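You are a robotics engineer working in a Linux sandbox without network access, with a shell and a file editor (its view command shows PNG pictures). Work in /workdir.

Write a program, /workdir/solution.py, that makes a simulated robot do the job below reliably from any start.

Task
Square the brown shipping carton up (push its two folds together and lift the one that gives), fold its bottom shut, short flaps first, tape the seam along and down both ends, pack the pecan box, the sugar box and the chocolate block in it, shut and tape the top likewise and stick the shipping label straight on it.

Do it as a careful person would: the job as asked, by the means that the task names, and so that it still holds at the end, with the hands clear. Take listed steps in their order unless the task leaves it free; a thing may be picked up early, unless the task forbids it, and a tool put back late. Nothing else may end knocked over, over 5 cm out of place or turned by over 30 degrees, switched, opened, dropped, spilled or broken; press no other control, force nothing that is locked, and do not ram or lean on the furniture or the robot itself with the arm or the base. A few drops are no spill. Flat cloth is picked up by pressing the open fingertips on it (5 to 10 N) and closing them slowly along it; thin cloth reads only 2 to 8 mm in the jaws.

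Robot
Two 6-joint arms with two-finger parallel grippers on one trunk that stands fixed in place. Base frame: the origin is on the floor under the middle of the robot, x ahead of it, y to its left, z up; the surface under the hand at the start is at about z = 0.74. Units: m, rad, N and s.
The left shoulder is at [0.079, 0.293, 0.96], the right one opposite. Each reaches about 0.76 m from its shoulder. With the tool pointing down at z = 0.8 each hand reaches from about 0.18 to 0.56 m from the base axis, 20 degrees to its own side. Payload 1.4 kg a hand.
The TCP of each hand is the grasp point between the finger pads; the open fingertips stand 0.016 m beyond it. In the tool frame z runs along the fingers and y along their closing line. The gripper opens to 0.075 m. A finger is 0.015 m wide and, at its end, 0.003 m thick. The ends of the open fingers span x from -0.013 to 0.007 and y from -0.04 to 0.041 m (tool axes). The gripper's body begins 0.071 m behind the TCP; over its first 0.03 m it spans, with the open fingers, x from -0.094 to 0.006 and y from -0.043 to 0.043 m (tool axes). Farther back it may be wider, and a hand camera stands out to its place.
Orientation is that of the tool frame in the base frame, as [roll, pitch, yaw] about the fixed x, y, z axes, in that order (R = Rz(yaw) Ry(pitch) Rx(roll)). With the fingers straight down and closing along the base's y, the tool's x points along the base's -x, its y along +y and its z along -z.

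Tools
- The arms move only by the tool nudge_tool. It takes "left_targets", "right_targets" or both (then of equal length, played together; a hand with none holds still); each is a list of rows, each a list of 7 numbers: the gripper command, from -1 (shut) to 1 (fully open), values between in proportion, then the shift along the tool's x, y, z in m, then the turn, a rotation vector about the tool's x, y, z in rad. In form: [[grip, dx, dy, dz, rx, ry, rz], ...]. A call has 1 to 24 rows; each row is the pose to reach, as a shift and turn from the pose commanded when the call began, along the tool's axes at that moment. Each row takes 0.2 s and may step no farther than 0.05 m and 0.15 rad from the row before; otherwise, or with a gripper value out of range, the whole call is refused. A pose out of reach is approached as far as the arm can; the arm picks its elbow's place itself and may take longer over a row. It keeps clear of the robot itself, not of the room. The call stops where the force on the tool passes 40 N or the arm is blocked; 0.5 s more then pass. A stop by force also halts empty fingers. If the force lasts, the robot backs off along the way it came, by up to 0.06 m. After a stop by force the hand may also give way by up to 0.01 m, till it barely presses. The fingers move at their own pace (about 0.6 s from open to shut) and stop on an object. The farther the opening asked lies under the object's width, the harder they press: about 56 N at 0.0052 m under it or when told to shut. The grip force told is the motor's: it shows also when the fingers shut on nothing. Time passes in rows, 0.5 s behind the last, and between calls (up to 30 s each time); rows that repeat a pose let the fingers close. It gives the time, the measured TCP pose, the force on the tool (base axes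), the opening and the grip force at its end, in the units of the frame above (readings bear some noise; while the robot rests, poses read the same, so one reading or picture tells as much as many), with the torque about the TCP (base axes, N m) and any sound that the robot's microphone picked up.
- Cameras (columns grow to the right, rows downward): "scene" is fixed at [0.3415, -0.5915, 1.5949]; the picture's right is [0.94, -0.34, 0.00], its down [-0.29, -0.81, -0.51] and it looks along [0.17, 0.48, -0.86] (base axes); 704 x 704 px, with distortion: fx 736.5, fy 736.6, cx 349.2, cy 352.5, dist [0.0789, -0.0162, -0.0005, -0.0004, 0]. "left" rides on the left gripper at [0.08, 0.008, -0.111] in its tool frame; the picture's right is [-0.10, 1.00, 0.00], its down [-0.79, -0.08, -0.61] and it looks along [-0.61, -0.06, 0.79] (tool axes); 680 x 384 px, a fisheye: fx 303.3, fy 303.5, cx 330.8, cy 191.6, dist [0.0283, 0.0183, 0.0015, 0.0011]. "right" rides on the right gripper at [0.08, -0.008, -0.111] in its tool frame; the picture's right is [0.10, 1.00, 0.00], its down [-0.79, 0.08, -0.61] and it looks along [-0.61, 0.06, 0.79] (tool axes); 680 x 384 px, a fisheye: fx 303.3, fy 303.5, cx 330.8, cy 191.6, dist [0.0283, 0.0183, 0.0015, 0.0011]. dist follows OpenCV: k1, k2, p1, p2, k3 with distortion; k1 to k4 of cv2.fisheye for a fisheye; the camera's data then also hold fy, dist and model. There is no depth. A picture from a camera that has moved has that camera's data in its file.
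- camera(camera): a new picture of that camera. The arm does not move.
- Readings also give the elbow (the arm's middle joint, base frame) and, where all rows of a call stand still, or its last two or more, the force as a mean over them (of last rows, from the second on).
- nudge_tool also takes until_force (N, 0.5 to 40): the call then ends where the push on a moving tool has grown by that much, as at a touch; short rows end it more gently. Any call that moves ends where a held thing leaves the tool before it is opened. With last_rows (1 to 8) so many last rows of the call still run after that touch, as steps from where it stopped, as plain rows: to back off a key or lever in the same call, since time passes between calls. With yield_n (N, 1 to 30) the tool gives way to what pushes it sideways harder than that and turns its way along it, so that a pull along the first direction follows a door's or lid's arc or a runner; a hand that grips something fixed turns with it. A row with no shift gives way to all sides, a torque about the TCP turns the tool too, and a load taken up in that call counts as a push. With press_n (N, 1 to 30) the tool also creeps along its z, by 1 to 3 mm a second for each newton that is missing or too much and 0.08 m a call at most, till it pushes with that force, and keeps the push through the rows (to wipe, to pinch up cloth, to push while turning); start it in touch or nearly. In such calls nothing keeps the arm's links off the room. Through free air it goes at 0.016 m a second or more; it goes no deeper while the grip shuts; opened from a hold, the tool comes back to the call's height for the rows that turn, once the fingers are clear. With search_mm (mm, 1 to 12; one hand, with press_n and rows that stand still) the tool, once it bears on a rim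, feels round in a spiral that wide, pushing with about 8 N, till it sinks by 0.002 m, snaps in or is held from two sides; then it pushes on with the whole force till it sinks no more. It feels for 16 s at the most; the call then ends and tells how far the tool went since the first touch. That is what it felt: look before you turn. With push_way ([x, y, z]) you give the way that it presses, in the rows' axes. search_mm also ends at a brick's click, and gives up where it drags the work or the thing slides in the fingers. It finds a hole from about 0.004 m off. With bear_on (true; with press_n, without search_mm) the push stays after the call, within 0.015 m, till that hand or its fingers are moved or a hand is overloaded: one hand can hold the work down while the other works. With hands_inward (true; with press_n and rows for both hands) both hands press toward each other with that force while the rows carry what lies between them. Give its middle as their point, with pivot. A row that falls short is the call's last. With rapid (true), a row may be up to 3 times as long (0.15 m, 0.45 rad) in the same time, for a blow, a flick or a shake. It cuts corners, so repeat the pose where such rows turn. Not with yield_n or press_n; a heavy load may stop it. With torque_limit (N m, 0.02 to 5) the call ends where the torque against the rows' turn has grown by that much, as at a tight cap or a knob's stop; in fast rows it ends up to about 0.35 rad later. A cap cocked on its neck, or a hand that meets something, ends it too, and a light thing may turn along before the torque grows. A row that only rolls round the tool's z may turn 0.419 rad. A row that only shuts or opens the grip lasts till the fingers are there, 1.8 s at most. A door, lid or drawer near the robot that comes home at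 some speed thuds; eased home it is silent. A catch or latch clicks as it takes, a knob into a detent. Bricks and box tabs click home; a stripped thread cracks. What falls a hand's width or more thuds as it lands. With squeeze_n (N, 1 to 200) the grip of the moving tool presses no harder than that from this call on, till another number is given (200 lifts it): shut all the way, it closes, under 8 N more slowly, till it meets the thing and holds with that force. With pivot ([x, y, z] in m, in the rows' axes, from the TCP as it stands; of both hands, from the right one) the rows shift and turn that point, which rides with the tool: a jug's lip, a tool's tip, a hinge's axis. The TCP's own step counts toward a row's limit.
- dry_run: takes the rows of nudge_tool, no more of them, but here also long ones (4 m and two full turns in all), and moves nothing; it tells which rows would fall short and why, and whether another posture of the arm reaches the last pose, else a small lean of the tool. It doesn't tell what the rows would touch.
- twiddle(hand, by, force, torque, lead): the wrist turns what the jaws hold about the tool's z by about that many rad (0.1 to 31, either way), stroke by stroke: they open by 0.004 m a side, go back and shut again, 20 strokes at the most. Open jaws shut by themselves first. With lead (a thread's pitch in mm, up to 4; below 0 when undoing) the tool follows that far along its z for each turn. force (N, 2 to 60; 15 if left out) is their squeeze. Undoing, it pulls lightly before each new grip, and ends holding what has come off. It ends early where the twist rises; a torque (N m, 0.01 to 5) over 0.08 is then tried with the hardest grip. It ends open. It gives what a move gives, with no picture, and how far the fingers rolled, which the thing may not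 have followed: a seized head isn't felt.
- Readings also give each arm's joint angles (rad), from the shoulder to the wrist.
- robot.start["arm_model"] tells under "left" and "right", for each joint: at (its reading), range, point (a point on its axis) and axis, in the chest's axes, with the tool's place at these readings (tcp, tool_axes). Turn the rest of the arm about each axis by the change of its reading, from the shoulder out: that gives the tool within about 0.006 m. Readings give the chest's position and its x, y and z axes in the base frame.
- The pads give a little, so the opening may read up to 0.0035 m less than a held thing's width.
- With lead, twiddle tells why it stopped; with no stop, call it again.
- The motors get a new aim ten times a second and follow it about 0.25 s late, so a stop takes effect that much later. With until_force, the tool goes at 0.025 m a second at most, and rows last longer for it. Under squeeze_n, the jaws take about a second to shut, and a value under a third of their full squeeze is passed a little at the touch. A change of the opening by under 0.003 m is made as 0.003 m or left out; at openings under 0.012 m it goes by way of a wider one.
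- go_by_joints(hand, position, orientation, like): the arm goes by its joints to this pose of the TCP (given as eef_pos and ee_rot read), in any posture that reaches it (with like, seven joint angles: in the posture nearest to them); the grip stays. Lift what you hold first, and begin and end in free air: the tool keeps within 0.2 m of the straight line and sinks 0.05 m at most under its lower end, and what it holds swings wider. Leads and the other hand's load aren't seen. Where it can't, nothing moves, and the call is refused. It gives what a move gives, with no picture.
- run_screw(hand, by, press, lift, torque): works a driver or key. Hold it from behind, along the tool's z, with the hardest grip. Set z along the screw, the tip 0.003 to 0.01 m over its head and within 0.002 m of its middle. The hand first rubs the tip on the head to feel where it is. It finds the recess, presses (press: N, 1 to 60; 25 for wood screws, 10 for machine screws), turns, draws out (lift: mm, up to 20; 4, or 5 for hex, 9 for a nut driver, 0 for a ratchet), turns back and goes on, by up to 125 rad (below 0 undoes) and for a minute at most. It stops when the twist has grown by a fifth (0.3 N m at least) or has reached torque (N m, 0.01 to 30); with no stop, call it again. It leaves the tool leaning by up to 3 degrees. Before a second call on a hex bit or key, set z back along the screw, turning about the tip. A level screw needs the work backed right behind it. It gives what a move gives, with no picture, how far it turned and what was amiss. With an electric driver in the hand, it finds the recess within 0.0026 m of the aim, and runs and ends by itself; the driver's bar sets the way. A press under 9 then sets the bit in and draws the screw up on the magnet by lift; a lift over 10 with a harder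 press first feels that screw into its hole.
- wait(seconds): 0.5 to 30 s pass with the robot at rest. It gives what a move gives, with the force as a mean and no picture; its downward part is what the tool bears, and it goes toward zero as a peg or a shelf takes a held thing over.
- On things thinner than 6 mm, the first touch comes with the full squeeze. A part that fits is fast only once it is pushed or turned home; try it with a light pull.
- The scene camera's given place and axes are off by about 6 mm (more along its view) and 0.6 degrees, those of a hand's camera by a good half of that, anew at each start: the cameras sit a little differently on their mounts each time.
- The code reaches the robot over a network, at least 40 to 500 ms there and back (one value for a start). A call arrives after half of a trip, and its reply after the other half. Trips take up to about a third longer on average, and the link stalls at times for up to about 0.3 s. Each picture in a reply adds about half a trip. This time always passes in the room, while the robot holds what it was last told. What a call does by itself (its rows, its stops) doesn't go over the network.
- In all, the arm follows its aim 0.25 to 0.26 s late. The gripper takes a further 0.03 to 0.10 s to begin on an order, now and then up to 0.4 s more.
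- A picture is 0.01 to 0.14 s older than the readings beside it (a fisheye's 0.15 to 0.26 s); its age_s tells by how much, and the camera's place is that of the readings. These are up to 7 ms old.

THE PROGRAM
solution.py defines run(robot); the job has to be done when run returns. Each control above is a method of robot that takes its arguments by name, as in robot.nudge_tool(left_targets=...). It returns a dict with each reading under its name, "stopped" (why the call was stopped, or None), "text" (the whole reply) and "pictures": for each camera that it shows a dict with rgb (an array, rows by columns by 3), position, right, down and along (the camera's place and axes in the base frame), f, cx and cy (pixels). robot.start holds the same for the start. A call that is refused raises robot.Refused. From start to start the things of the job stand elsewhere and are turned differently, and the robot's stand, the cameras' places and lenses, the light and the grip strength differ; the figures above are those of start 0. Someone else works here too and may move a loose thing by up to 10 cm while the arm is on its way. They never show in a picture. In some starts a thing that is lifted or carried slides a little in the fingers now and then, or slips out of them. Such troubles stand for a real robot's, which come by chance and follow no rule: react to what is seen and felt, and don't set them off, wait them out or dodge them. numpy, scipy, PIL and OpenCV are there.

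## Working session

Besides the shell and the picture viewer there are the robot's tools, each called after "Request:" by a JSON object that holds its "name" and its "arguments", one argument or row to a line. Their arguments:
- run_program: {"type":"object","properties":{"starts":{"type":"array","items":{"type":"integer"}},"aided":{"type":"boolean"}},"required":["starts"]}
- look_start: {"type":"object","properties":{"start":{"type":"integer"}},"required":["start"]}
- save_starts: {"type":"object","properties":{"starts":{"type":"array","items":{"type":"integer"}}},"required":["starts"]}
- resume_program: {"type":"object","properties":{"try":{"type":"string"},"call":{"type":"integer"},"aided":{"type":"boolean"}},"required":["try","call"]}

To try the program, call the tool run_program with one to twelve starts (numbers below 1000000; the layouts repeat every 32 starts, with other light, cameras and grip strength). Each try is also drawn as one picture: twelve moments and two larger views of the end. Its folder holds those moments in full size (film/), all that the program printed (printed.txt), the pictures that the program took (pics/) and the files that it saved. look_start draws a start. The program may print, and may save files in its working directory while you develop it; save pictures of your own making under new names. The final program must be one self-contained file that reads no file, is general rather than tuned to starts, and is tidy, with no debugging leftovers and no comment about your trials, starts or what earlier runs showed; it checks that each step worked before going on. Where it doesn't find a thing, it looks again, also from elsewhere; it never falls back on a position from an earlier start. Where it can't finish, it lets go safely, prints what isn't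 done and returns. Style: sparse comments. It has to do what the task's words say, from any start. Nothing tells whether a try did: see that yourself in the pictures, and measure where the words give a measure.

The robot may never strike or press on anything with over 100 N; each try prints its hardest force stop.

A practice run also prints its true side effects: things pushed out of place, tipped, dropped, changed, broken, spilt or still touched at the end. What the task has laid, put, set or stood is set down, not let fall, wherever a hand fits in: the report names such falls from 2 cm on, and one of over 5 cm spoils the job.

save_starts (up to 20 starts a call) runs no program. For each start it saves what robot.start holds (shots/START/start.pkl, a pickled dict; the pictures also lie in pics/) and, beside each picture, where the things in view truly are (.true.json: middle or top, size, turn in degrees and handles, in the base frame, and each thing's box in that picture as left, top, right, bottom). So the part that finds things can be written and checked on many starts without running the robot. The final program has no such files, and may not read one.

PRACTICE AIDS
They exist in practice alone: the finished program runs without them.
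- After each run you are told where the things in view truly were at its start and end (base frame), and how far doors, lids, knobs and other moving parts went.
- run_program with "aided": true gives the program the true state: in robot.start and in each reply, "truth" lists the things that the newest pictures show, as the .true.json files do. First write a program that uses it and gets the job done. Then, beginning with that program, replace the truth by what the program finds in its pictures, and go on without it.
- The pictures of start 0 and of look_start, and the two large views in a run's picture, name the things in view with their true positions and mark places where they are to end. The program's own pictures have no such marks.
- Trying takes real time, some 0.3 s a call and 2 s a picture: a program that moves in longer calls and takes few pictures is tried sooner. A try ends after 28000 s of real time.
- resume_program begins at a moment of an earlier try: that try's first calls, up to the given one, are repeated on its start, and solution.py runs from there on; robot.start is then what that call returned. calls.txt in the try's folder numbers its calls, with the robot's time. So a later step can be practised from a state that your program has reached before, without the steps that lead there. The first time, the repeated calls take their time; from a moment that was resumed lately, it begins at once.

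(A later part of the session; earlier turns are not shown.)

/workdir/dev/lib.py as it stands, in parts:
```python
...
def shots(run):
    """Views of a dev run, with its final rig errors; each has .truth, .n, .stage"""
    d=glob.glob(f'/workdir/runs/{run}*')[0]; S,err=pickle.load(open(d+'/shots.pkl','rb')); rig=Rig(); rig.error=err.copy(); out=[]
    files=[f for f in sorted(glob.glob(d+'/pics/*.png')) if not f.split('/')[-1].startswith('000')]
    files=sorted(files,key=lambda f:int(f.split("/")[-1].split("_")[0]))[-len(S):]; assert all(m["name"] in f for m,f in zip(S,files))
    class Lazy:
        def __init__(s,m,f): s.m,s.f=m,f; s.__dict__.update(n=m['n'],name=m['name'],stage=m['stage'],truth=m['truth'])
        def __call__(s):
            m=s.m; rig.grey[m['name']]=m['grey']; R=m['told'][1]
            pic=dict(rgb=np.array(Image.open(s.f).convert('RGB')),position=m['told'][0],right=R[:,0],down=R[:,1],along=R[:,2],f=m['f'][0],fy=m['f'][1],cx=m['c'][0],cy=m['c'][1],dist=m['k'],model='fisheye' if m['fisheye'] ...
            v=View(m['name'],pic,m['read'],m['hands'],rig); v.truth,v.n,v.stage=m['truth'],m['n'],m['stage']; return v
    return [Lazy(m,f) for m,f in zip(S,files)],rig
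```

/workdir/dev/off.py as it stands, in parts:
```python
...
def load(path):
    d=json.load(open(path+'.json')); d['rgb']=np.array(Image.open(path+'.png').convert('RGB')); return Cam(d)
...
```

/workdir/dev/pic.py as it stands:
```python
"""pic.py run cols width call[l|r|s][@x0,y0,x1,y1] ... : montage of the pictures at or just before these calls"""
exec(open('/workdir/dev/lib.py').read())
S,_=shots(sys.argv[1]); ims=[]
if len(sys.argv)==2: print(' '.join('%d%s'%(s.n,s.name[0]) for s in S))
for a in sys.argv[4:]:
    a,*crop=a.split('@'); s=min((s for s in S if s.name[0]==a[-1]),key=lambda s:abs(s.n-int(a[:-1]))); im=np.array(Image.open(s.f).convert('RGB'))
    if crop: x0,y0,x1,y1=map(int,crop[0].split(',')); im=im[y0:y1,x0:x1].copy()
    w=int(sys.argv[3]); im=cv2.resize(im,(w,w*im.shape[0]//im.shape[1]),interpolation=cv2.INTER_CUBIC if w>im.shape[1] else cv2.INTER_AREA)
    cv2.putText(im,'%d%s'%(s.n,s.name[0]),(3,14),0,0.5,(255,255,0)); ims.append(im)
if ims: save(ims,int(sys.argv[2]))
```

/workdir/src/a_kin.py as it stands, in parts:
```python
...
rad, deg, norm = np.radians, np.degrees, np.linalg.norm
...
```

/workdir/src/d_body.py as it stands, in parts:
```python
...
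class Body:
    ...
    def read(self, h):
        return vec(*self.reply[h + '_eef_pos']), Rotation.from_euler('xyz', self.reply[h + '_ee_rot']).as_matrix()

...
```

Request:
{"name": "run_program", "arguments": {
  "starts": [2,5,10,0],
  "aided": true
}}

```text
start 2: the program ran to its end; ended at 104 s after 60 calls; force stops 1, the hardest at 40 N; side effects: none; picture: runs/085_start2/film.png
truly, at the start (base frame, m): pecan box middle [0.379, 0.396, 0.762], turned -109.0 degrees; brown shipping carton inside top [0.367, 0.157, 0.823], turned -125.0 degrees; sugar box middle [0.312, -0.25, 0.762], turned -111.0 degrees; chocolate block middle [0.273, 0.351, 0.753], turned 81.0 degrees; shipping label middle [0.478, 0.347, 0.815], turned -87.0 degrees; label feeder middle [0.504, 0.349, 0.777], turned -87.0 degrees; brown shipping carton left bottom flap middle [0.349, 0.206, 0.748], turned to 0.0 degrees (shut 90.0, open 0.0); brown shipping carton front bottom flap middle [0.328, 0.183, 0.742], turned to 0.0 degrees (shut 90.0, open 0.0); brown shipping carton left wall middle [0.425, 0.153, 0.748], turned to 2.0 degrees (shut 90.0, open 0.0); red tape gun middle [0.555, -0.271, 0.769], turned 12.0 degrees; brown shipping carton right top flap middle [0.376, -0.08, 0.745], turned to -0.0 degrees (shut 90.0, open 0.0); brown shipping carton back top flap middle [0.396, -0.058, 0.751], turned to 0.0 degrees (shut 90.0, open 0.0); brown shipping carton left top flap middle [0.501, 0.101, 0.748], turned to 0.0 degrees (shut 90.0, open 0.0); brown shipping carton right wall middle [0.299, -0.028, 0.745], turned to 2.0 degrees (shut 90.0, open 0.0); brown shipping carton back bottom flap middle [0.237, 0.052, 0.751], turned to 0.0 degrees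 (shut 90.0, open 0.0); brown shipping carton front top flap middle [0.487, 0.074, 0.742], turned to 0.0 degrees (shut 90.0, open 0.0)
truly, at the end (base frame, m): brown shipping carton middle [0.421, 0.1, 0.742], turned -93.0 degrees; pecan box middle [0.379, 0.396, 0.762], turned -109.0 degrees; brown shipping carton inside top [0.371, 0.102, 0.823], turned -93.0 degrees; sugar box middle [0.312, -0.25, 0.762], turned -111.0 degrees; chocolate block middle [0.273, 0.351, 0.753], turned 81.0 degrees; shipping label middle [0.478, 0.347, 0.815], turned -87.0 degrees; brown shipping carton right wall middle [0.413, -0.09, 0.745], turned to 2.0 degrees (shut 90.0, open 0.0); label feeder middle [0.504, 0.349, 0.777], turned -87.0 degrees; brown shipping carton left wall middle [0.422, 0.13, 0.748], turned to 2.0 degrees (shut 90.0, open 0.0); brown shipping carton right bottom flap middle [0.32, -0.086, 0.745], turned to -0.0 degrees (shut 90.0, open 0.0); brown shipping carton back wall middle [0.414, -0.06, 0.751], turned to 178.0 degrees (shut 90.0, open 0.0); brown shipping carton left bottom flap middle [0.33, 0.134, 0.748], turned to 0.0 degrees (shut 90.0, open 0.0); brown shipping carton back bottom flap middle [0.318, -0.056, 0.751], turned to 0.0 degrees (shut 90.0, open 0.0); brown shipping carton left top flap middle [0.515, 0.126, 0.748], turned to 0.0 degrees (shut 90.0, open 0.0); brown shipping carton back top flap middle [0.51, -0.064, 0.751], turned to 0.0 degrees (shut 90.0, open 0.0); brown shipping carton front bottom flap middle [0.325, 0.104, 0.742], turned to 0.1 degrees (shut 90.0, open 0.0)
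truly, parts that move: brown shipping carton left bottom flap turns from 90 (shut) to 0 (open) degrees: 0 at the start, 0 to 0 on the way, 0 at the end; brown shipping carton front bottom flap turns from 90 (shut) to 0 (open) degrees: 0 at the start, 0 to 0.1 on the way, 0.1 at the end; brown shipping carton left wall turns from 90 (shut) to 0 (open) degrees: 2 at the start, 2 to 2 on the way, 2 at the end; brown shipping carton right top flap turns from 90 (shut) to 0 (open) degrees: -0 at the start, -0 to -0 on the way, 0 at the end; brown shipping carton back top flap turns from 90 (shut) to 0 (open) degrees: 0 at the start, 0 to 0 on the way, 0 at the end; brown shipping carton left top flap turns from 90 (shut) to 0 (open) degrees: 0 at the start, 0 to 0 on the way, 0 at the end; brown shipping carton right wall turns from 90 (shut) to 0 (open) degrees: 2 at the start, 2 to 2 on the way, 2 at the end; brown shipping carton back bottom flap turns from 90 (shut) to 0 (open) degrees: 0 at the start, 0 to 0 on the way, 0 at the end
                                                                                                                                                                                                                                                                                                                                                                                                                                                                                                                                                                                                                                                                                                                                                                                                                                                                                                                                                                                                                                                                                                                                                                                                                                                                                                                                                                                                      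                                                                                                                                                                                                                                                                                                                                                                                                                                                                                                                                                                                                                                                                                                                                                                                                                                                                                                                                                                                                                                                                                 
stopped in row 6 (left hand): the force on the tool passed its limit at 40 N (th
calls 60 time 104 real 166

start 5: the program ran to its end; ended at 123 s after 75 calls; force stops 0; side effects: none; picture: runs/085_start5/film.png
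truly, at the start (base frame, m): pecan box middle [0.442, 0.373, 0.762], turned 73.0 degrees; brown shipping carton inside top [0.422, 0.098, 0.823], turned -95.0 degrees; sugar box middle [0.345, -0.241, 0.762], turned -80.0 degrees; chocolate block middle [0.31, 0.326, 0.753], turned -73.0 degrees; shipping label middle [0.542, 0.306, 0.815], turned -95.0 degrees; brown shipping carton back bottom flap middle [0.363, -0.057, 0.751], turned to 0.0 degrees (shut 90.0, open 0.0); brown shipping carton right bottom flap middle [0.364, -0.088, 0.745], turned to -0.0 degrees (shut 90.0, open 0.0); brown shipping carton front bottom flap middle [0.376, 0.102, 0.742], turned to 0.0 degrees (shut 90.0, open 0.0); brown shipping carton left bottom flap middle [0.382, 0.132, 0.748], turned to 0.0 degrees (shut 90.0, open 0.0); brown shipping carton back wall middle [0.459, -0.065, 0.751], turned to 178.0 degrees (shut 90.0, open 0.0); brown shipping carton right wall middle [0.456, -0.095, 0.745], turned to 2.0 degrees (shut 90.0, open 0.0); label feeder middle [0.568, 0.304, 0.777], turned -95.0 degrees; brown shipping carton left wall middle [0.474, 0.124, 0.748], turned to 2.0 degrees (shut 90.0, open 0.0); brown shipping carton back top flap middle [0.555, -0.073, 0.751], turned to 0.0 degrees (shut 90.0, open 0.0); brown shipping carton right top flap middle [0.549, -0.103, 0.745], turned to -0.0 degrees (shut 90.0, open 0.0); brown shipping carton front top flap middle [0.568, 0.087, 0.742], turned to 0.0 degrees (shut 90.0, open 0.0)
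truly, at the end (base frame, m): brown shipping carton middle [0.412, 0.111, 0.742], turned -89.0 degrees; pecan box middle [0.442, 0.373, 0.762], turned 73.0 degrees; brown shipping carton inside top [0.362, 0.11, 0.823], turned -89.0 degrees; sugar box middle [0.345, -0.241, 0.762], turned -80.0 degrees; chocolate block middle [0.31, 0.326, 0.753], turned -73.0 degrees; shipping label middle [0.542, 0.306, 0.815], turned -95.0 degrees; brown shipping carton left wall middle [0.411, 0.142, 0.757], turned to 8.3 degrees (shut 90.0, open 0.0); brown shipping carton right wall middle [0.416, -0.079, 0.753], turned to 8.3 degrees (shut 90.0, open 0.0); brown shipping carton left bottom flap middle [0.318, 0.14, 0.757], turned to 0.0 degrees (shut 90.0, open 0.0); brown shipping carton back wall middle [0.415, -0.047, 0.769], turned to 171.7 degrees (shut 90.0, open 0.0); brown shipping carton left top flap middle [0.503, 0.144, 0.757], turned to 0.0 degrees (shut 90.0, open 0.0); brown shipping carton right bottom flap middle [0.323, -0.08, 0.753], turned to 0.0 degrees (shut 90.0, open 0.0); brown shipping carton right top flap middle [0.508, -0.076, 0.753], turned to -0.0 degrees (shut 90.0, open 0.0); brown shipping carton front bottom flap middle [0.315, 0.109, 0.742], turned to 0.1 degrees (shut 90.0, open 0.0); brown shipping carton back bottom flap middle [0.319, -0.049, 0.769], turned to 0.0 degrees (shut 90.0, open 0.0); brown shipping carton front top flap middle [0.508, 0.113, 0.742], turned to 0.1 degrees (shut 90.0, open 0.0)
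truly, parts that move: brown shipping carton back bottom flap turns from 90 (shut) to 0 (open) degrees: 0 at the start, 0 to 0 on the way, 0 at the end; brown shipping carton right bottom flap turns from 90 (shut) to 0 (open) degrees: -0 at the start, -0 to -0 on the way, 0 at the end; brown shipping carton front bottom flap turns from 90 (shut) to 0 (open) degrees: 0 at the start, 0 to 0.1 on the way, 0.1 at the end; brown shipping carton left bottom flap turns from 90 (shut) to 0 (open) degrees: 0 at the start, 0 to 0 on the way, 0 at the end; brown shipping carton back wall turns from 90 (shut) to 0 (open) degrees: 178 at the start, 148.5 to 178 on the way, 171.7 at the end; brown shipping carton right wall turns from 90 (shut) to 0 (open) degrees: 2 at the start, 2 to 31.5 on the way, 8.3 at the end; brown shipping carton left wall turns from 90 (shut) to 0 (open) degrees: 2 at the start, 2 to 31.5 on the way, 8.3 at the end; brown shipping carton back top flap turns from 90 (shut) to 0 (open) degrees: 0 at the start, 0 to 0 on the way, 0 at the end
                                                                                                                                                                                                                                                                                                                                                                                                                                                                                                                                                                                                                                                                                                                                                                                                                                                                                                                                                                                                                                                                                                                                                                                                                                                                                                                                                                                 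                                                                                                                                                                                                                                                                                                                                                                                                                                                                                                                                                                                                                                                                                                                                                                                                       
c th2.0 l203,-1 r-179,6 24/3 16/2
18 th8.2 l199,0 r-173,25 51/11 77/16
w th8.2 l199,0 r-173,25 51/11 77/16
21 th11.2 l198,0 r-172,33 61/14 75/17
w th11.2 l198,0 r-172,33 61/13 75/17
24 th15.2 l197,0 r-169,44 71/16 81/18
w th15.2 l197,0 r-169,44 72/16 81/18
26 th22.7 l197,0 r-161,64 79/18 80/18
30 th31.5 l199,0 r-152,85 58/13 63/14
end th8.3 l205,46 r-202,47 3/0 6/0
calls 75 time 123 real 194

start 10: the program ran to its end; ended at 124 s after 75 calls; force stops 0; side effects: none; picture: runs/085_start10/film.png
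truly, at the start (base frame, m): brown shipping carton middle [0.402, 0.057, 0.742], turned -82.0 degrees; pecan box middle [0.449, 0.386, 0.762], turned -100.0 degrees; brown shipping carton inside top [0.353, 0.049, 0.823], turned -82.0 degrees; sugar box middle [0.401, -0.325, 0.762], turned -86.0 degrees; chocolate block middle [0.408, 0.248, 0.753], turned 94.0 degrees; shipping label middle [0.607, 0.24, 0.815], turned -110.0 degrees; brown shipping carton back bottom flap middle [0.33, -0.116, 0.751], turned to 0.0 degrees (shut 90.0, open 0.0); brown shipping carton front bottom flap middle [0.306, 0.043, 0.742], turned to 0.0 degrees (shut 90.0, open 0.0); brown shipping carton left bottom flap middle [0.306, 0.073, 0.748], turned to 0.0 degrees (shut 90.0, open 0.0); brown shipping carton right bottom flap middle [0.338, -0.145, 0.745], turned to -0.0 degrees (shut 90.0, open 0.0); brown shipping carton back wall middle [0.425, -0.102, 0.751], turned to 178.0 degrees (shut 90.0, open 0.0); brown shipping carton left wall middle [0.397, 0.086, 0.748], turned to 2.0 degrees (shut 90.0, open 0.0); brown shipping carton right wall middle [0.429, -0.132, 0.745], turned to 2.0 degrees (shut 90.0, open 0.0); brown shipping carton left top flap middle [0.489, 0.1, 0.748], turned to 0.0 degrees (shut 90.0, open 0.0); brown shipping carton back top flap middle [0.52, -0.088, 0.751], turned to 0.0 degrees (shut 90.0, open 0.0); brown shipping carton front top flap middle [0.497, 0.071, 0.742], turned to 0.0 degrees (shut 90.0, open 0.0)
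truly, at the end (base frame, m): brown shipping carton middle [0.472, 0.073, 0.742], turned -92.0 degrees; pecan box middle [0.449, 0.386, 0.762], turned -100.0 degrees; brown shipping carton inside top [0.422, 0.075, 0.823], turned -92.0 degrees; sugar box middle [0.401, -0.325, 0.762], turned -86.0 degrees; chocolate block middle [0.408, 0.248, 0.753], turned 94.0 degrees; shipping label middle [0.607, 0.24, 0.815], turned -110.0 degrees; brown shipping carton left wall middle [0.473, 0.103, 0.748], turned to 2.0 degrees (shut 90.0, open 0.0); brown shipping carton left bottom flap middle [0.381, 0.107, 0.748], turned to 0.0 degrees (shut 90.0, open 0.0); brown shipping carton left top flap middle [0.566, 0.099, 0.748], turned to 0.0 degrees (shut 90.0, open 0.0); brown shipping carton right wall middle [0.464, -0.117, 0.745], turned to 2.0 degrees (shut 90.0, open 0.0); brown shipping carton front bottom flap middle [0.376, 0.077, 0.742], turned to 0.1 degrees (shut 90.0, open 0.0); brown shipping carton front top flap middle [0.568, 0.069, 0.742], turned to 0.1 degrees (shut 90.0, open 0.0); brown shipping carton right bottom flap middle [0.372, -0.113, 0.745], turned to -0.0 degrees (shut 90.0, open 0.0); brown shipping carton back wall middle [0.465, -0.086, 0.751], turned to 178.0 degrees (shut 90.0, open 0.0); brown shipping carton right top flap middle [0.556, -0.12, 0.745], turned to -0.0 degrees (shut 90.0, open 0.0); label feeder middle [0.632, 0.231, 0.777], turned -110.0 degrees
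truly, parts that move: brown shipping carton back bottom flap turns from 90 (shut) to 0 (open) degrees: 0 at the start, 0 to 0 on the way, 0 at the end; brown shipping carton front bottom flap turns from 90 (shut) to 0 (open) degrees: 0 at the start, 0 to 0.1 on the way, 0.1 at the end; brown shipping carton left bottom flap turns from 90 (shut) to 0 (open) degrees: 0 at the start, 0 to 0 on the way, 0 at the end; brown shipping carton right bottom flap turns from 90 (shut) to 0 (open) degrees: -0 at the start, -0 to -0 on the way, -0 at the end; brown shipping carton back wall turns from 90 (shut) to 0 (open) degrees: 178 at the start, 178 to 178 on the way, 178 at the end; brown shipping carton left wall turns from 90 (shut) to 0 (open) degrees: 2 at the start, 2 to 2 on the way, 2 at the end; brown shipping carton right wall turns from 90 (shut) to 0 (open) degrees: 2 at the start, 2 to 2 on the way, 2 at the end; brown shipping carton left top flap turns from 90 (shut) to 0 (open) degrees: 0 at the start, 0 to 0 on the way, 0 at the end
                                                                                                                                                                                                                                                                                                                                                                                                                                                                                                                                                                                                                                                                                                                                                                                                                                                                                                                                                                                                                                                                                                                                                                                                                                                                                                                                                                                              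                                                                                                                                                                                                                                                                                                                                                                                                                                                                                                                                                                                                                                                                                                                                                                                                                                        
c th2.0 l207,-2 r-165,9 31/4 2/0
18 th2.0 l146,4 r-96,46 9/1 4/0
w th2.0 l144,3 r-96,46 8/1 4/0
21 th2.0 l132,5 r-91,66 3/0 2/0
w th2.0 l132,5 r-92,65 3/0 1/0
24 th2.0 l121,9 r-86,78 1/0 2/0
w th2.0 l121,9 r-86,77 1/0 2/0
26 th2.0 l113,14 r-77,88 1/0 3/0
30 th2.0 l132,4 r-82,93 5/1 4/0
end th2.0 l199,47 r-203,48 7/0 4/0
calls 75 time 124 real 195

start 0: the program ran to its end; ended at 129 s after 75 calls; force stops 0; side effects: none; picture: runs/085_start0/film.png
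truly, at the start (base frame, m): brown shipping carton middle [0.506, -0.044, 0.742], turned -66.0 degrees; pecan box middle [0.476, 0.215, 0.762], turned -82.0 degrees; brown shipping carton inside top [0.461, -0.064, 0.823], turned -66.0 degrees; sugar box middle [0.34, -0.37, 0.762], turned -104.0 degrees; chocolate block middle [0.361, 0.226, 0.753], turned -29.0 degrees; shipping label middle [0.593, 0.241, 0.815], turned -57.0 degrees; brown shipping carton left bottom flap middle [0.41, -0.054, 0.748], turned to 0.0 degrees (shut 90.0, open 0.0); brown shipping carton front bottom flap middle [0.418, -0.083, 0.742], turned to 0.0 degrees (shut 90.0, open 0.0); brown shipping carton back bottom flap middle [0.483, -0.229, 0.751], turned to 0.0 degrees (shut 90.0, open 0.0); brown shipping carton left wall middle [0.494, -0.016, 0.748], turned to 2.0 degrees (shut 90.0, open 0.0); brown shipping carton right bottom flap middle [0.499, -0.255, 0.745], turned to -0.0 degrees (shut 90.0, open 0.0); label feeder middle [0.615, 0.255, 0.777], turned -57.0 degrees; brown shipping carton back wall middle [0.571, -0.19, 0.751], turned to 178.0 degrees (shut 90.0, open 0.0); brown shipping carton left top flap middle [0.579, 0.021, 0.748], turned to 0.0 degrees (shut 90.0, open 0.0); brown shipping carton right wall middle [0.584, -0.217, 0.745], turned to 2.0 degrees (shut 90.0, open 0.0); brown shipping carton front top flap middle [0.594, -0.004, 0.742], turned to 0.0 degrees (shut 90.0, open 0.0)
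truly, at the end (base frame, m): brown shipping carton middle [0.403, 0.013, 0.742], turned -88.0 degrees; pecan box middle [0.476, 0.215, 0.762], turned -82.0 degrees; brown shipping carton inside top [0.354, 0.011, 0.823], turned -88.0 degrees; sugar box middle [0.34, -0.37, 0.762], turned -104.0 degrees; chocolate block middle [0.361, 0.226, 0.753], turned -29.0 degrees; shipping label middle [0.593, 0.241, 0.815], turned -57.0 degrees; brown shipping carton left wall middle [0.402, 0.044, 0.757], turned to 8.1 degrees (shut 90.0, open 0.0); brown shipping carton right wall middle [0.411, -0.176, 0.753], turned to 8.1 degrees (shut 90.0, open 0.0); brown shipping carton left bottom flap middle [0.309, 0.041, 0.757], turned to 0.0 degrees (shut 90.0, open 0.0); brown shipping carton left top flap middle [0.494, 0.048, 0.757], turned to 0.0 degrees (shut 90.0, open 0.0); brown shipping carton back wall middle [0.41, -0.145, 0.768], turned to 171.9 degrees (shut 90.0, open 0.0); brown shipping carton right bottom flap middle [0.319, -0.18, 0.753], turned to -0.0 degrees (shut 90.0, open 0.0); brown shipping carton front bottom flap middle [0.307, 0.009, 0.742], turned to 0.1 degrees (shut 90.0, open 0.0); brown shipping carton front top flap middle [0.499, 0.017, 0.742], turned to 0.1 degrees (shut 90.0, open 0.0); brown shipping carton back top flap middle [0.506, -0.141, 0.768], turned to 0.0 degrees (shut 90.0, open 0.0); brown shipping carton back bottom flap middle [0.313, -0.149, 0.768], turned to 0.0 degrees (shut 90.0, open 0.0)
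truly, parts that move: brown shipping carton left bottom flap turns from 90 (shut) to 0 (open) degrees: 0 at the start, 0 to 0 on the way, 0 at the end; brown shipping carton front bottom flap turns from 90 (shut) to 0 (open) degrees: 0 at the start, 0 to 0.1 on the way, 0.1 at the end; brown shipping carton back bottom flap turns from 90 (shut) to 0 (open) degrees: 0 at the start, 0 to 0 on the way, 0 at the end; brown shipping carton left wall turns from 90 (shut) to 0 (open) degrees: 2 at the start, 2 to 29.2 on the way, 8.1 at the end; brown shipping carton right bottom flap turns from 90 (shut) to 0 (open) degrees: -0 at the start, -0 to -0 on the way, -0 at the end; brown shipping carton back wall turns from 90 (shut) to 0 (open) degrees: 178 at the start, 150.8 to 178 on the way, 171.9 at the end; brown shipping carton left top flap turns from 90 (shut) to 0 (open) degrees: 0 at the start, 0 to 0 on the way, 0 at the end; brown shipping carton right wall turns from 90 (shut) to 0 (open) degrees: 2 at the start, 2 to 29.2 on the way, 8.1 at the end
                                                                                                                                                                                                                                                                                                                                                                                                                                                                                                                                                                                                                                                                                                                                                                                                                                                                                                                                                                                                                                                                                                                                                                                                                                                                                                                                                                                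                                                                                                                                                                                                                                                                                                                                                                                                                                                                                                                                                                                                                                                                                                                                                                                                           
c th2.0 l206,-2 r-174,4 29/4 9/1
18 th2.0 l202,0 r-169,24 50/10 68/15
w th2.0 l203,0 r-169,24 51/10 68/15
21 th2.0 l202,0 r-168,34 63/13 76/18
w th2.0 l202,0 r-168,34 63/13 76/18
24 th16.2 l201,0 r-163,44 76/16 83/20
w th16.2 l201,0 r-163,44 76/16 83/20
26 th21.6 l200,0 r-158,59 85/18 87/20
30 th29.2 l202,0 r-151,77 59/12 68/15
end th8.1 l205,46 r-200,50 3/0 4/0
calls 75 time 128 real 206
```

```bash
cd /workdir; grep -n "def ramp" -A3 src/*.py; cat src/b_see.py | sed -n '1,276p'
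```

```text
src/b_see.py:119:def ramp(x, low, high):
src/b_see.py-120-    return np.clip((x - low) / (high - low), 0, 1)
src/b_see.py-121-
src/b_see.py-122-
# ---------------------------------------------------------------- cameras

JOINT_DOUBT = rad(vec(1, 1, 1, 2.5, 2.5, 2.5))
SAG_DOUBT = rad(vec(0.01, 0.06, 0.08, 1, 0.7, 0.5))
MOUNT_DOUBT = vec(0.003, 0.003, 0.003, 0.007, 0.007, 0.007)
SCENE_DOUBT = vec(0.008, 0.008, 0.01, 0.012, 0.012, 0.012)
SHOT_DOUBT = vec(0.001, 0.001, 0.001, 0.004, 0.004, 0.004)
TABLE_POINTS = lattice([box([0.48, 0, TABLE], [0.32, 1, 0])], 0.018)


class Rig:
    """What the readings are off by: each arm's joint zeros, sag and camera mount, and the scene camera's place."""
    PART = {'left': slice(0, 18), 'right': slice(18, 36), 'scene': slice(36, 42)}
    DOUBT = np.r_[np.tile(np.r_[JOINT_DOUBT, SAG_DOUBT, MOUNT_DOUBT], 2), SCENE_DOUBT]

    def __init__(self):
        self.error = np.zeros(len(self.DOUBT))
        self.grey = {name: vec(100, 100, 100) for name in self.PART}

    def offsets(self, h, q):
        error = self.error[self.PART[h]]
        return error[:6] + error[6:12] * own_weight(h, q)

    def joints(self, h, read):
        """The true joint angles at a pose as the robot reads it."""
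        q = ik(h, *read)[0]
        return q + self.offsets(h, q)

    def reading(self, h, pose):
        """What the robot reads at a true pose."""
        q = ik(h, *pose)[0]
        return fk(h, q - self.offsets(h, q - self.offsets(h, q)))


class View:
    """One picture, with the robot's posture when it was taken."""

    def __init__(self, name, picture, read, hands, rig):
        self.name, self.read, self.hands, self.rig = name, read, hands, rig
        u, _, v = np.linalg.svd(np.column_stack([picture['right'], picture['down'], picture['along']]))
        self.told = vec(*picture['position']), u @ v
        self.f, self.c = vec(picture['f'], picture.get('fy', picture['f'])), vec(picture['cx'], picture['cy'])
        self.k, self.fisheye = vec(*picture.get('dist', [0] * 5)), picture.get('model') == 'fisheye'
        self.rgb = cv2.GaussianBlur(np.asarray(picture['rgb'])[..., :3].astype(np.float32), (0, 0), 0.8)
        self.size = vec(self.rgb.shape[1], self.rgb.shape[0])
        self.maps = {}
        self.place()
        self.grey = rig.grey[name] = self.table_grey()

    def place(self, slip=np.zeros(6)):
        """Sets the camera's pose, and how it shifts and turns with each of the rig's errors."""
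        error, (p, R), self.chain = self.rig.error[Rig.PART[self.name]], self.told, np.eye(6)
        self.q = {h: self.rig.joints(h, self.read[h]) for h in SIDE}
        if self.name in SIDE:
            (p0, R0), (p1, R1) = self.read[self.name], fk(self.name, self.q[self.name])
            p, R = p1 + R1 @ R0.T @ (p - p0), R1 @ R0.T @ R
            P, A = axes(self.name, self.q[self.name])
            turns = np.vstack([np.cross(A, p - P).T, A.T])
            self.chain = np.hstack([turns, turns * own_weight(self.name, self.q[self.name]), np.kron(np.eye(2), R1)])
        twist = self.chain[:, -6:] @ error[-6:] + slip
        self.p, self.R = p + twist[:3], rotv(twist[3:]) @ R

    def project(self, P):
        q, k = (P - self.p) @ self.R, self.k
        if self.fisheye:
            r = np.maximum(np.hypot(q[..., 0], q[..., 1]), 1e-9)
            t = np.minimum(np.arctan2(r, q[..., 2]), 1.5)
            return q[..., :2] * (t * np.polyval([*k[3::-1], 1], t * t) / r)[..., None] * self.f + self.c
        x, y = np.moveaxis(np.clip(q[..., :2] / np.maximum(q[..., 2:], 1e-3), -1.2, 1.2), -1, 0)
        r2 = x * x + y * y
        g = 1 + r2 * (k[0] + r2 * (k[1] + r2 * k[4]))
        return np.stack([x * g + 2 * k[2] * x * y + k[3] * (r2 + 2 * x * x),
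                         y * g + k[2] * (r2 + 2 * y * y) + 2 * k[3] * x * y], -1) * self.f + self.c

    def inside(self, uv, rim=3):
        within = ((uv > rim) & (uv < self.size - 1 - rim)).all(-1)
        return within & (norm(uv - self.c, axis=-1) < 1.1 * self.f[0] - rim)

    def robot(self):
        B = np.vstack([arm_balls(h, self.q[h], self.hands[h]) for h in SIDE])
        return B[norm(B[:, :3] - self.p, axis=1) > B[:, 3] + 0.04]

    def hidden(self, P, boxes=(), margin=0.006):
        """Which points the robot or one of the boxes hides."""
        B = self.robot()
        to, far = B[:, :3] - self.p, norm(P - self.p, axis=-1)
        along = np.clip((P - self.p) / far[:, None] @ to.T, 0, far[:, None])
        miss = (to * to).sum(1) - 2 * along * ((P - self.p) / far[:, None] @ to.T) + along * along
        grown = [(c, R, half + margin) for c, R, half in [*boxes, *TRUNK]]
        return (miss < (B[:, 3] + margin) ** 2).any(1) | (struck(self.p, P, grown) < 1)

    def table_grey(self):
        """The colour that the bare table has in this picture, else the one that it had before."""
        uv = self.project(TABLE_POINTS)
        u, v = uv[self.inside(uv) & ~self.hidden(TABLE_POINTS)].astype(int).T
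        rgb, grey = self.rgb[v, u] + 1, self.rig.grey[self.name]
        for within in (0.16, 0.08, 0.05):
            plain = rgb[norm(rgb / rgb.mean(1, keepdims=True) - grey / grey.mean(), axis=1) < within]
            if len(plain) < 80:
                break
            grey = np.median(plain / plain.mean(1, keepdims=True), 0) * np.median(plain.mean(1))
        return grey

    def map(self, colour):
        """How much each pixel is of this colour, from 0 to 1."""
        if colour not in self.maps:
            rgb = self.rgb / self.grey.astype(np.float32) + 0.03
            total = rgb.sum(-1)
            r, g, b = np.moveaxis(rgb / total[..., None], -1, 0)
            self.maps[colour] = COLOURS[colour](r - b, r - g, total / 3).astype(np.float32)
        return self.maps[colour]

    def sample(self, colour, uv):
        flat = uv.reshape(-1, 2).astype(np.float32)
        pad = np.vstack([flat, np.zeros((-len(flat) % 1024, 2), np.float32)]).reshape(-1, 1024, 2)
        return cv2.remap(self.map(colour), pad, None, cv2.INTER_LINEAR).ravel()[:len(flat)].reshape(uv.shape[:-1])


def ramp(x, low, high):
    return np.clip((x - low) / (high - low), 0, 1)


COLOURS = {
    'warm': lambda warm, red, light: ramp(warm, 0.01, 0.15),
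    'tint': lambda warm, red, light: ramp(warm, 0, 1),
    'plain': lambda warm, red, light: ramp(-warm, -0.13, -0.03),
    'card': lambda warm, red, light: ramp(warm, 0.05, 0.14) * ramp(warm - 1.5 * red, -0.01, 0.03),
    'orange': lambda warm, red, light: ramp(warm, 0.23, 0.3) * ramp(warm - red, 0.06, 0.12),
    'red': lambda warm, red, light: ramp(red - 0.55 * warm, 0.01, 0.07),
    'blue': lambda warm, red, light: ramp(-warm, 0.05, 0.14) * ramp(light, 0.3, 0.6),
    'blue or white': lambda warm, red, light: np.maximum(ramp(-warm, 0.02, 0.14), ramp(light, 1.2, 1.7)),
    'white': lambda warm, red, light: ramp(light, 1.1, 1.7),
    'slate': lambda warm, red, light: ramp(-warm, 0.005, 0.045) * ramp(-light, -1.1, -0.85),
}


def struck(eye, P, boxes):
    """Where the rays from the eye through the points first meet a box, as a share of the way to the point."""
    first = np.full(len(P), np.inf)
    for c, R, half in boxes:
        o, d = (eye - c) @ R, (P - eye) @ R + 1e-12
        a, b = (-half - o) / d, (half - o) / d
        enter, leave = np.minimum(a, b).max(1), np.maximum(a, b).min(1)
        first = np.where((enter < leave) & (enter > 0), np.minimum(first, enter), first)
    return first


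# ---------------------------------------------------------------- fitting shapes to pictures

def edge_marks(boxes, step):
    """Places along the boxes' edges: (box, point in its half sizes, axis of the edge)."""
    marks = []
    for i, (_, _, half) in enumerate(boxes):
        for axis, signs in itertools.product(range(3), itertools.product((-1, 1), repeat=2)):
            n = int(round(2 * half[axis] / step))
            marks += [(i, np.insert(vec(*signs), axis, (2 * j + 1) / n - 1), axis) for j in range(n)]
    return [np.array(column) for column in zip(*marks)]


def marked(boxes, marks):
    c, R, half = (np.array(column)[marks[0]] for column in zip(*boxes))
    return c + np.einsum('nij,nj->ni', R, half * marks[1]), R[np.arange(len(R)), :, marks[2]]


def outline(view, boxes, marks, cover):
    """The marks that lie on the visible outline, with their pixels and outward normals."""
    P, along = marked(boxes, marks)
    keep = np.flatnonzero(view.inside(view.project(P), 6))
    P, side = P[keep], np.cross(along[keep], P[keep] - view.p) / view.f[0]
    hit = np.array([np.isfinite(struck(view.p, P + t * side, boxes)) for t in (-4, -1.5, -0.3, 0.3, 1.5, 4)])
    sign = (hit[1] & ~hit[3:].any(0)) * 1 - (hit[4] & ~hit[:3].any(0))
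    good = (sign != 0) & (norm(side, axis=1) * view.f[0] > 0.2 * norm(P - view.p, axis=1))
    good[good] = ~view.hidden(P[good], cover)
    keep, P, side = keep[good], P[good], side[good] * sign[good, None]
    uv = view.project(P)
    normal = (view.project(P + 1e-4 * along[keep]) - uv) @ [[0, 1], [-1, 0]]
    normal *= np.sign((normal * (view.project(P + side) - uv)).sum(1, keepdims=True)) / norm(normal, axis=1, keepdims=True)
    return keep, uv, normal


def find_edges(view, colour, uv, normal, reach):
    """How far out along each normal the colour ends; NaN where it doesn't."""
    t = np.arange(-reach - 4, reach + 5)
    line = uv[:, None] + t[:, None] * normal[:, None]
    profile = np.where(view.inside(line, 1), view.sample(colour, line), np.nan)
    drop = np.lib.stride_tricks.sliding_window_view(profile, 7, axis=1) @ vec(0.2, 0.4, 0.4, 0, -0.4, -0.4, -0.2)
    drop, t, rows = np.nan_to_num(drop), t[3:-3], np.arange(len(uv))
    i = 1 + np.argmax((drop * (1 - 0.5 * (t / (reach + 1)) ** 2))[:, 1:-1], axis=1)
    a, b, c = drop[rows, i - 1], drop[rows, i], drop[rows, i + 1]
    return np.where(b > 0.25, t[i] + np.clip((a - c) / (2 * np.minimum(a - 2 * b + c, -1e-6)), -1, 1), np.nan)


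def fit(views, shape, guess, doubt, cover=(), reach=(14, 8, 4, 3), step=0.012, rig=None):
    """Moves shape(values), a dict of boxes by colour, onto its outline in the views; with rig, corrects that too.

    Returns the values, the share of the outline that was found where it should be, and the length looked at.
    """
    n, values, slips = len(guess), np.array(guess, float), np.zeros((len(views), 6))
    marks = {colour: edge_marks(boxes, step) for colour, boxes in shape(values).items()}
    prior = 1 / np.r_[doubt, Rig.DOUBT if rig else [], np.tile(SHOT_DOUBT, len(views))] ** 2
    for far in reach:
        parts, rows, misses = shape(values), [], []
        tried = [shape(values + 1e-3 * d) for d in np.diag(doubt)]
        for colour, boxes in parts.items():
            P = marked(boxes, marks[colour])[0]
            dP = np.stack([(marked(t[colour], marks[colour])[0] - P) / (1e-3 * d) for t, d in zip(tried, doubt)], -1)
            for i, view in enumerate(views):
                keep, uv, normal = outline(view, boxes, marks[colour], cover)
                if not len(keep):
                    continue
                G = np.column_stack([((view.project(P[keep] + 1e-5 * e) - uv) * normal).sum(1) / 1e-5 for e in np.eye(3)])
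                twist = -np.hstack([G, np.cross(P[keep] - view.p, G)])
                J = np.zeros((len(keep), len(prior)))
                J[:, :n] = np.einsum('ni,nij->nj', G, dP[keep])
                J[:, len(prior) - 6 * (len(views) - i):][:, :6] = twist
                if rig:
                    J[:, n:][:, Rig.PART[view.name]] = twist @ view.chain
                rows.append(J)
                misses.append(find_edges(view, colour, uv, normal, far))
        if not rows:
            return values, 0.0, 0.0
        J, miss = np.vstack(rows), np.concatenate(misses)
        found = np.isfinite(miss)
        J, miss, move = J[found], miss[found], np.zeros(len(prior))
        now = np.r_[values - guess, rig.error if rig else [], slips.ravel()]
        for scale in np.geomspace(far, max(1, far / 5), 4):
            w = 1 / (4 + far) / (1 + ((miss - J @ move) / scale) ** 2) ** 2
            move = np.linalg.solve(J.T * w @ J + np.diag(prior), J.T * w @ miss - prior * now)
        values = values + move[:n]
        slips += move[-slips.size:].reshape(slips.shape)
        if rig:
            rig.error += move[n:-slips.size]
        for view, slip in zip(views, slips):
            view.place(slip)
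    fit.slips = slips  # DEV
    for view in views:
        view.place()
    return values, (np.abs(miss - J @ move) < 2).sum() / len(found), step * len(found)


def search(views, parts, centre, spread, tries=1500):
    """The (x, y, yaw) about centre at which the parts, a dict of boxes by colour, best lie on their colours."""
    rng = np.random.default_rng(0)
    clouds = {}
    for colour, boxes in parts.items():
        P = lattice([(c, R, half * 0.92) for c, R, half in boxes], max(half.max() for _, _, half in boxes) / 5)
        clouds[colour] = P[rng.permutation(len(P))[:160]]
    clear = []
    for view in views:
        mask = np.ones(view.rgb.shape[:2], np.uint8)
        B = view.robot()
        B = B[(B[:, :3] - view.p) @ view.R[:, 2] > 0.02]
        for (u, v), r in zip(view.project(B[:, :3]), view.f[0] * (B[:, 3] + 0.004) / norm(B[:, :3] - view.p, axis=1)):
            cv2.circle(mask, (int(u), int(v)), int(r), 0, -1)
        clear.append(mask)

    def score(poses):
        c, s, total = cos(poses[:, 2:]), sin(poses[:, 2:]), 0
        for colour, P in clouds.items():
            W = np.stack([poses[:, :1] + c * P[:, 0] - s * P[:, 1], poses[:, 1:2] + s * P[:, 0] + c * P[:, 1], 0 * c + P[:, 2]], -1)
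            for view, mask in zip(views, clear):
                uv = view.project(W)
                u, v = np.moveaxis(np.clip(uv, 0, view.size - 1).astype(int), -1, 0)
                total = total + (view.inside(uv) * mask[v, u] * (view.map(colour)[v, u] - 0.35)).mean(1)
        return total / len(clouds)

    poses = vec(*centre) + rng.uniform(-1, 1, (tries, 3)) * spread
    shake = np.minimum(spread, vec(0.02, 0.02, 25))
    for _ in range(7):
        scores = score(poses)
        best = poses[np.argsort(-scores)[:20]]
        poses = np.vstack([best, np.repeat(best, 12, 0) + rng.normal(size=(240, 3)) * shake])
        poses, shake = np.clip(poses, np.subtract(centre, spread), np.add(centre, spread)), shake * 0.65
    return best[0]
```

```bash
cd /workdir; cat > dev/jumps.py <<'E'
"""jumps.py runs...: changes of the true places between pictures"""
import sys,glob,pickle,numpy as np
sys.path.insert(0,'/workdir')
for pat in sys.argv[1:]:
  for d in sorted(glob.glob(f'/workdir/runs/{pat}*')):
    try: S,_=pickle.load(open(d+'/shots.pkl','rb'))
    except Exception as e: continue
    last={}; out=[]
    for s in S:
        for n,t in s['truth'].items():
            if n not in('red tape gun','pecan box','sugar box','chocolate block','label feeder'): continue
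            c=np.array(t['centre']); rest=c[2]<0.79
            if not rest: continue
            if n in last and (np.linalg.norm(c-last[n][0])>0.02 or abs(t['tilt']-last[n][2])>20):
                out.append('%s[%d]#%d-%d(%d,%d,y%d,t%d)'%(n.replace('red tape ','')[:3],s['stage'],last[n][3],s['n'],*((c-last[n][0])[:2]*1e3),(t['yaw']-last[n][1]+180)%360-180,t['tilt']))
            last[n]=(c,t['yaw'],t['tilt'],s['n'])
    print(d.split('/')[-1],' '.join(out))
E
python3 dev/jumps.py 07 080 081 082 | cut -c1-700
```

```text
070_start27 
071_start27 gun[4]#177-187(36,-17,y65,t0) pec[6]#278-281(-11,41,y0,t0) pec[6]#290-296(29,-362,y-163,t15) sug[7]#316-321(104,291,y26,t1) cho[8]#341-346(109,-443,y-165,t1) pec[10]#381-387(-2,61,y55,t0)
072_start27 
073_start27 
074_start27 gun[11]#515-522(-7,24,y-42,t0)
075_start27 
076_start27 
077_start27 
078_start27 gun[10]#501-512(-29,23,y39,t0) gun[10]#515-568(23,-16,y13,t0)
079_start27 
080_start27 gun[10]#506-513(-35,20,y39,t0)
081_start27 gun[10]#506-513(-28,23,y39,t0) gun[10]#521-526(75,-38,y13,t0)
082_start0 sug[1]#102-138(-2,-25,y8,t0)
082_start1 
082_start10 
082_start2 
082_start3 
082_start4 sug[1]#61-90(-8,-20,y-5,t0) gun[4]#175-182(29,-17,y64,t0) pec[6]#279-282(-13,-24,y0,t0) pec[6]#291-297(60,-261,y-174,t16) sug[7]#317-322(69,323,y16,t1) cho[8]#337-340(38,-41,y1,t0) cho[8]#349-354(80,-297,y-30,t1) pec[10]#388-394(13,63,y57,t0) gun[12]#537-549(-21,3,y-32,t0)
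082_start5 gun[4]#165-172(29,-24,y74,t0) pec[6]#272-278(12,-380,y-155,t15) gun[7]#180-293(180,-29,y18,t176) sug[7]#298-303(37,264,y1,t0) cho[8]#323-328(-10,24,y-5,t0) cho[8]#337-343(91,-446,y176,t6) pec[10]#377-383(-8,60,y59,t0)
082_start6 gun[4]#165-172(-25,-14,y67,t0) pec[6]#275-280(-74,-311,y-142,t15) sug[7]#300-309(-34,275,y-2,t90) sug[8]#314-320(4,-30,y10,t90) cho[8]#339-344(-9,-404,y-111,t1) pec[10]#378-384(11,67,y57,t0) gun[12]#567-578(25,22,y-49,t0)
082_start7 gun[4]#165-172(25,6,y66,t0) pec[6]#285-291(3,-298,y-173,t15) sug[7]#311-317(65,379,y170,t1) cho[8]#337-342(73,-330,y8,t0) pec[10]#376-382(6,67,y56,t0)
082_start9 
```

```bash
cd /workdir; for r in 4 6 7 5; do n=$(grep 'stroke' runs/082_start$r/printed.txt | awk '{print substr($1,2)}' | awk '$1<300' | tail -1); echo "start $r last stroke $n"; awk -v n=$n '$1>=n && $1<n+14 {printf "%s:%.1f%s ", $1, $2-p, substr($4,1,1)} {p=$2}' runs/082_start$r/calls.txt; echo; done; python3 - <<'E'
exec(open('/workdir/dev/lib.py').read())
import io
class U(pickle.Unpickler):
    def find_class(s,m,n): return globals()[n] if n in globals() and m not in('numpy','builtins') and not m.startswith('numpy') else super().find_class(m,n)
d=U(open('runs/082_start5/ck_5.pkl','rb')).load()
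print(d['places']); print(list(d['world'])); print(d['rest'],d['opening'])
E
```

```text
start 4 last stroke 236
236:2.2n 237:3.9n 238:3.8n 239:2.4n 240:0.7n 241:1.0n 242:1.4n 243:2.3n 244:2.0n 245:5.6n 246:0.0c 247:0.1c 248:0.2c 249:4.9n 
start 6 last stroke 226
226:2.2n 227:3.8n 228:3.6n 229:2.5n 230:1.0n 231:1.4n 232:1.4n 233:2.4n 234:2.0n 235:5.3n 236:0.1c 237:0.2c 238:0.1c 239:5.2n 
start 7 last stroke 231
231:2.2n 232:4.1n 233:3.8n 234:2.5n 235:0.9n 236:1.0n 237:1.5n 238:2.4n 239:2.3n 240:5.3n 241:0.2c 242:0.2c 243:0.3c 244:5.0n 
start 5 last stroke 226
226:2.3n 227:3.9n 228:4.5n 229:1.8n 230:1.3n 231:2.2n 232:2.0n 233:5.1n 234:0.1c 235:0.2c 236:0.2c 237:4.8n 238:0.8n 239:3.1n 
{'flat carton': array([0.4066, 0.0213, 1.7645]), 'leaflet': array([ 0.6527, -0.0383, -1.1171]), 'label': array([ 0.5355,  0.3063, -4.7826]), 'tape gun': array([ 0.5186, -0.3867, 73.8419]), 'pecan box': array([   0.4347,    0.3713, -106.0905]), 'chocolate block': array([  0.3053,   0.3276, -73.3783]), 'sugar box': array([ 0.3391, -0.2435, 99.7416])}
['table', 'leaflet', 'label', 'pecan box', 'chocolate block', 'sugar box', 'carton']
[ 0.5186 -0.3867 73.8419] {'left': np.float64(0.0), 'right': np.float64(0.06)}
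```

```bash
cd /workdir; awk '/CK 7 /{f=1} /CK 9 /{f=0} f' runs/082_start6/printed.txt | grep -v '^ *$' | cut -c1-190; python3 dev/pic.py 082_start6 | tr ' ' '\n' | awk '$1+0>285 && $1+0<316' | tr '\n' ' '; python3 dev/pic.py 082_start6 2 600 300r 305r 309r 312s@100,150,600,440
```

```text
CK 7 call 289 time 505 real 845
#292 saw sugar b (403 -253 96) e(-5 -4 -1) 0.94 0.7
#292 fetch sugar box 0.027 [  0.403  -0.253 276.41 ]
#295 saw sugar b (403 -254 277) e(-5 -5 0) 1.00 0.4
#300 gripped sugar box 0.0517 c(412 -23 797) y9 th87 bb90 fb90 lb90 pec(456 -7 770) y98 t0 sug(410 -248 762) y-83 t0 cho(398 311 753) y-149 t0
#300     l(289 177 979) F[-1  1  4] r(405 -267 765) F[0 0 0]
#304 down [0.012 0.006 0.04 ]
#305 down c(395 -6 797) y1 th87 bb90 fb90 lb90 rb90 pec(441 4 769) y90 t0 sug(391 33 811) y-81 t5 cho(398 311 753) y-149 t0
#305     l(288 177 979) F[-1  1  4] r(390 15 812) F[  3   6 -18]
#309 out c(397 -10 797) y0 th87 bb90 fb90 rb90 pec(445 0 770) y88 t0 sug(375 27 773) y-85 t90 cho(398 311 753) y-149 t0
#309     l(288 177 979) F[-1  1  4] r(388 13 960) F[ 0 -1  1]
#314 saw k (395 -14 0) sk2 [3 1 2 0] 0.82 2.8 | c(397 -10 797) y0 th87 bb90 fb90 lb90 rb90
CK 8 call 314 time 536 real 899
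#320 lugged c(407 -36 797) y9 th87 bb90 fb90 lb90 rb90 
#320     l(326 -61 896) F[ 1  0 -1] r(287 -232 983) F[0 0 0]
#328 saw k (402 -40 9) sk2 [3 2 3 1] 0.85 2.7 | c(406 -36 797) y9 th87 fb90 lb90 rb90
#331 saw chocola (395 305 30) e(-3 -6 -1) 0.81 0.6
#331 fetch chocolate block 0.067 [  0.395   0.305 210.185]
#334 saw chocola (398 306 210) e(0 -5 -1) 0.97 0.3
#339 gripped chocolate block 0.0497 c(406 -36 797) y9 th87 bb90 fb90 lb90 rb90 pec(451 -19 770) y97 t0 sug(378 -3 773) y-75 t90 cho(399 309 753) y-149 t0
#339     l(386 297 747) F[0 0 0] r(287 -246 983) F[0 0 0]
#343 down [ 0.    -0.001  0.001]
#344 down c(406 -36 797) y9 th87 bb90 fb90 lb90 rb90 pec(451 -19 770) y97 t0 sug(378 -2 773) y-76 t90 cho(390 -95 760) y100 t1
#344     l(384 -84 755) F[ 0 -1 -2] r(287 -246 983) F[0 0 0]
#348 out c(405 -38 797) y8 th87 bb90 fb90 lb90 pec(450 -21 770) y96 t0 sug(377 -3 773) y-77 t90 cho(388 -96 760) y99 t0
#348     l(397 -82 941) F[0 1 2] r(287 -246 983) F[0 0 0]
#353 saw k (400 -41 8) sk2 [3 2 2 1] 0.85 2.8 | c(405 -38 797) y8 th87 fb90 lb90 rb90
287s 288l 289r 291s 292r 295r 300r 305r 309r 312s 313l 314r 
```

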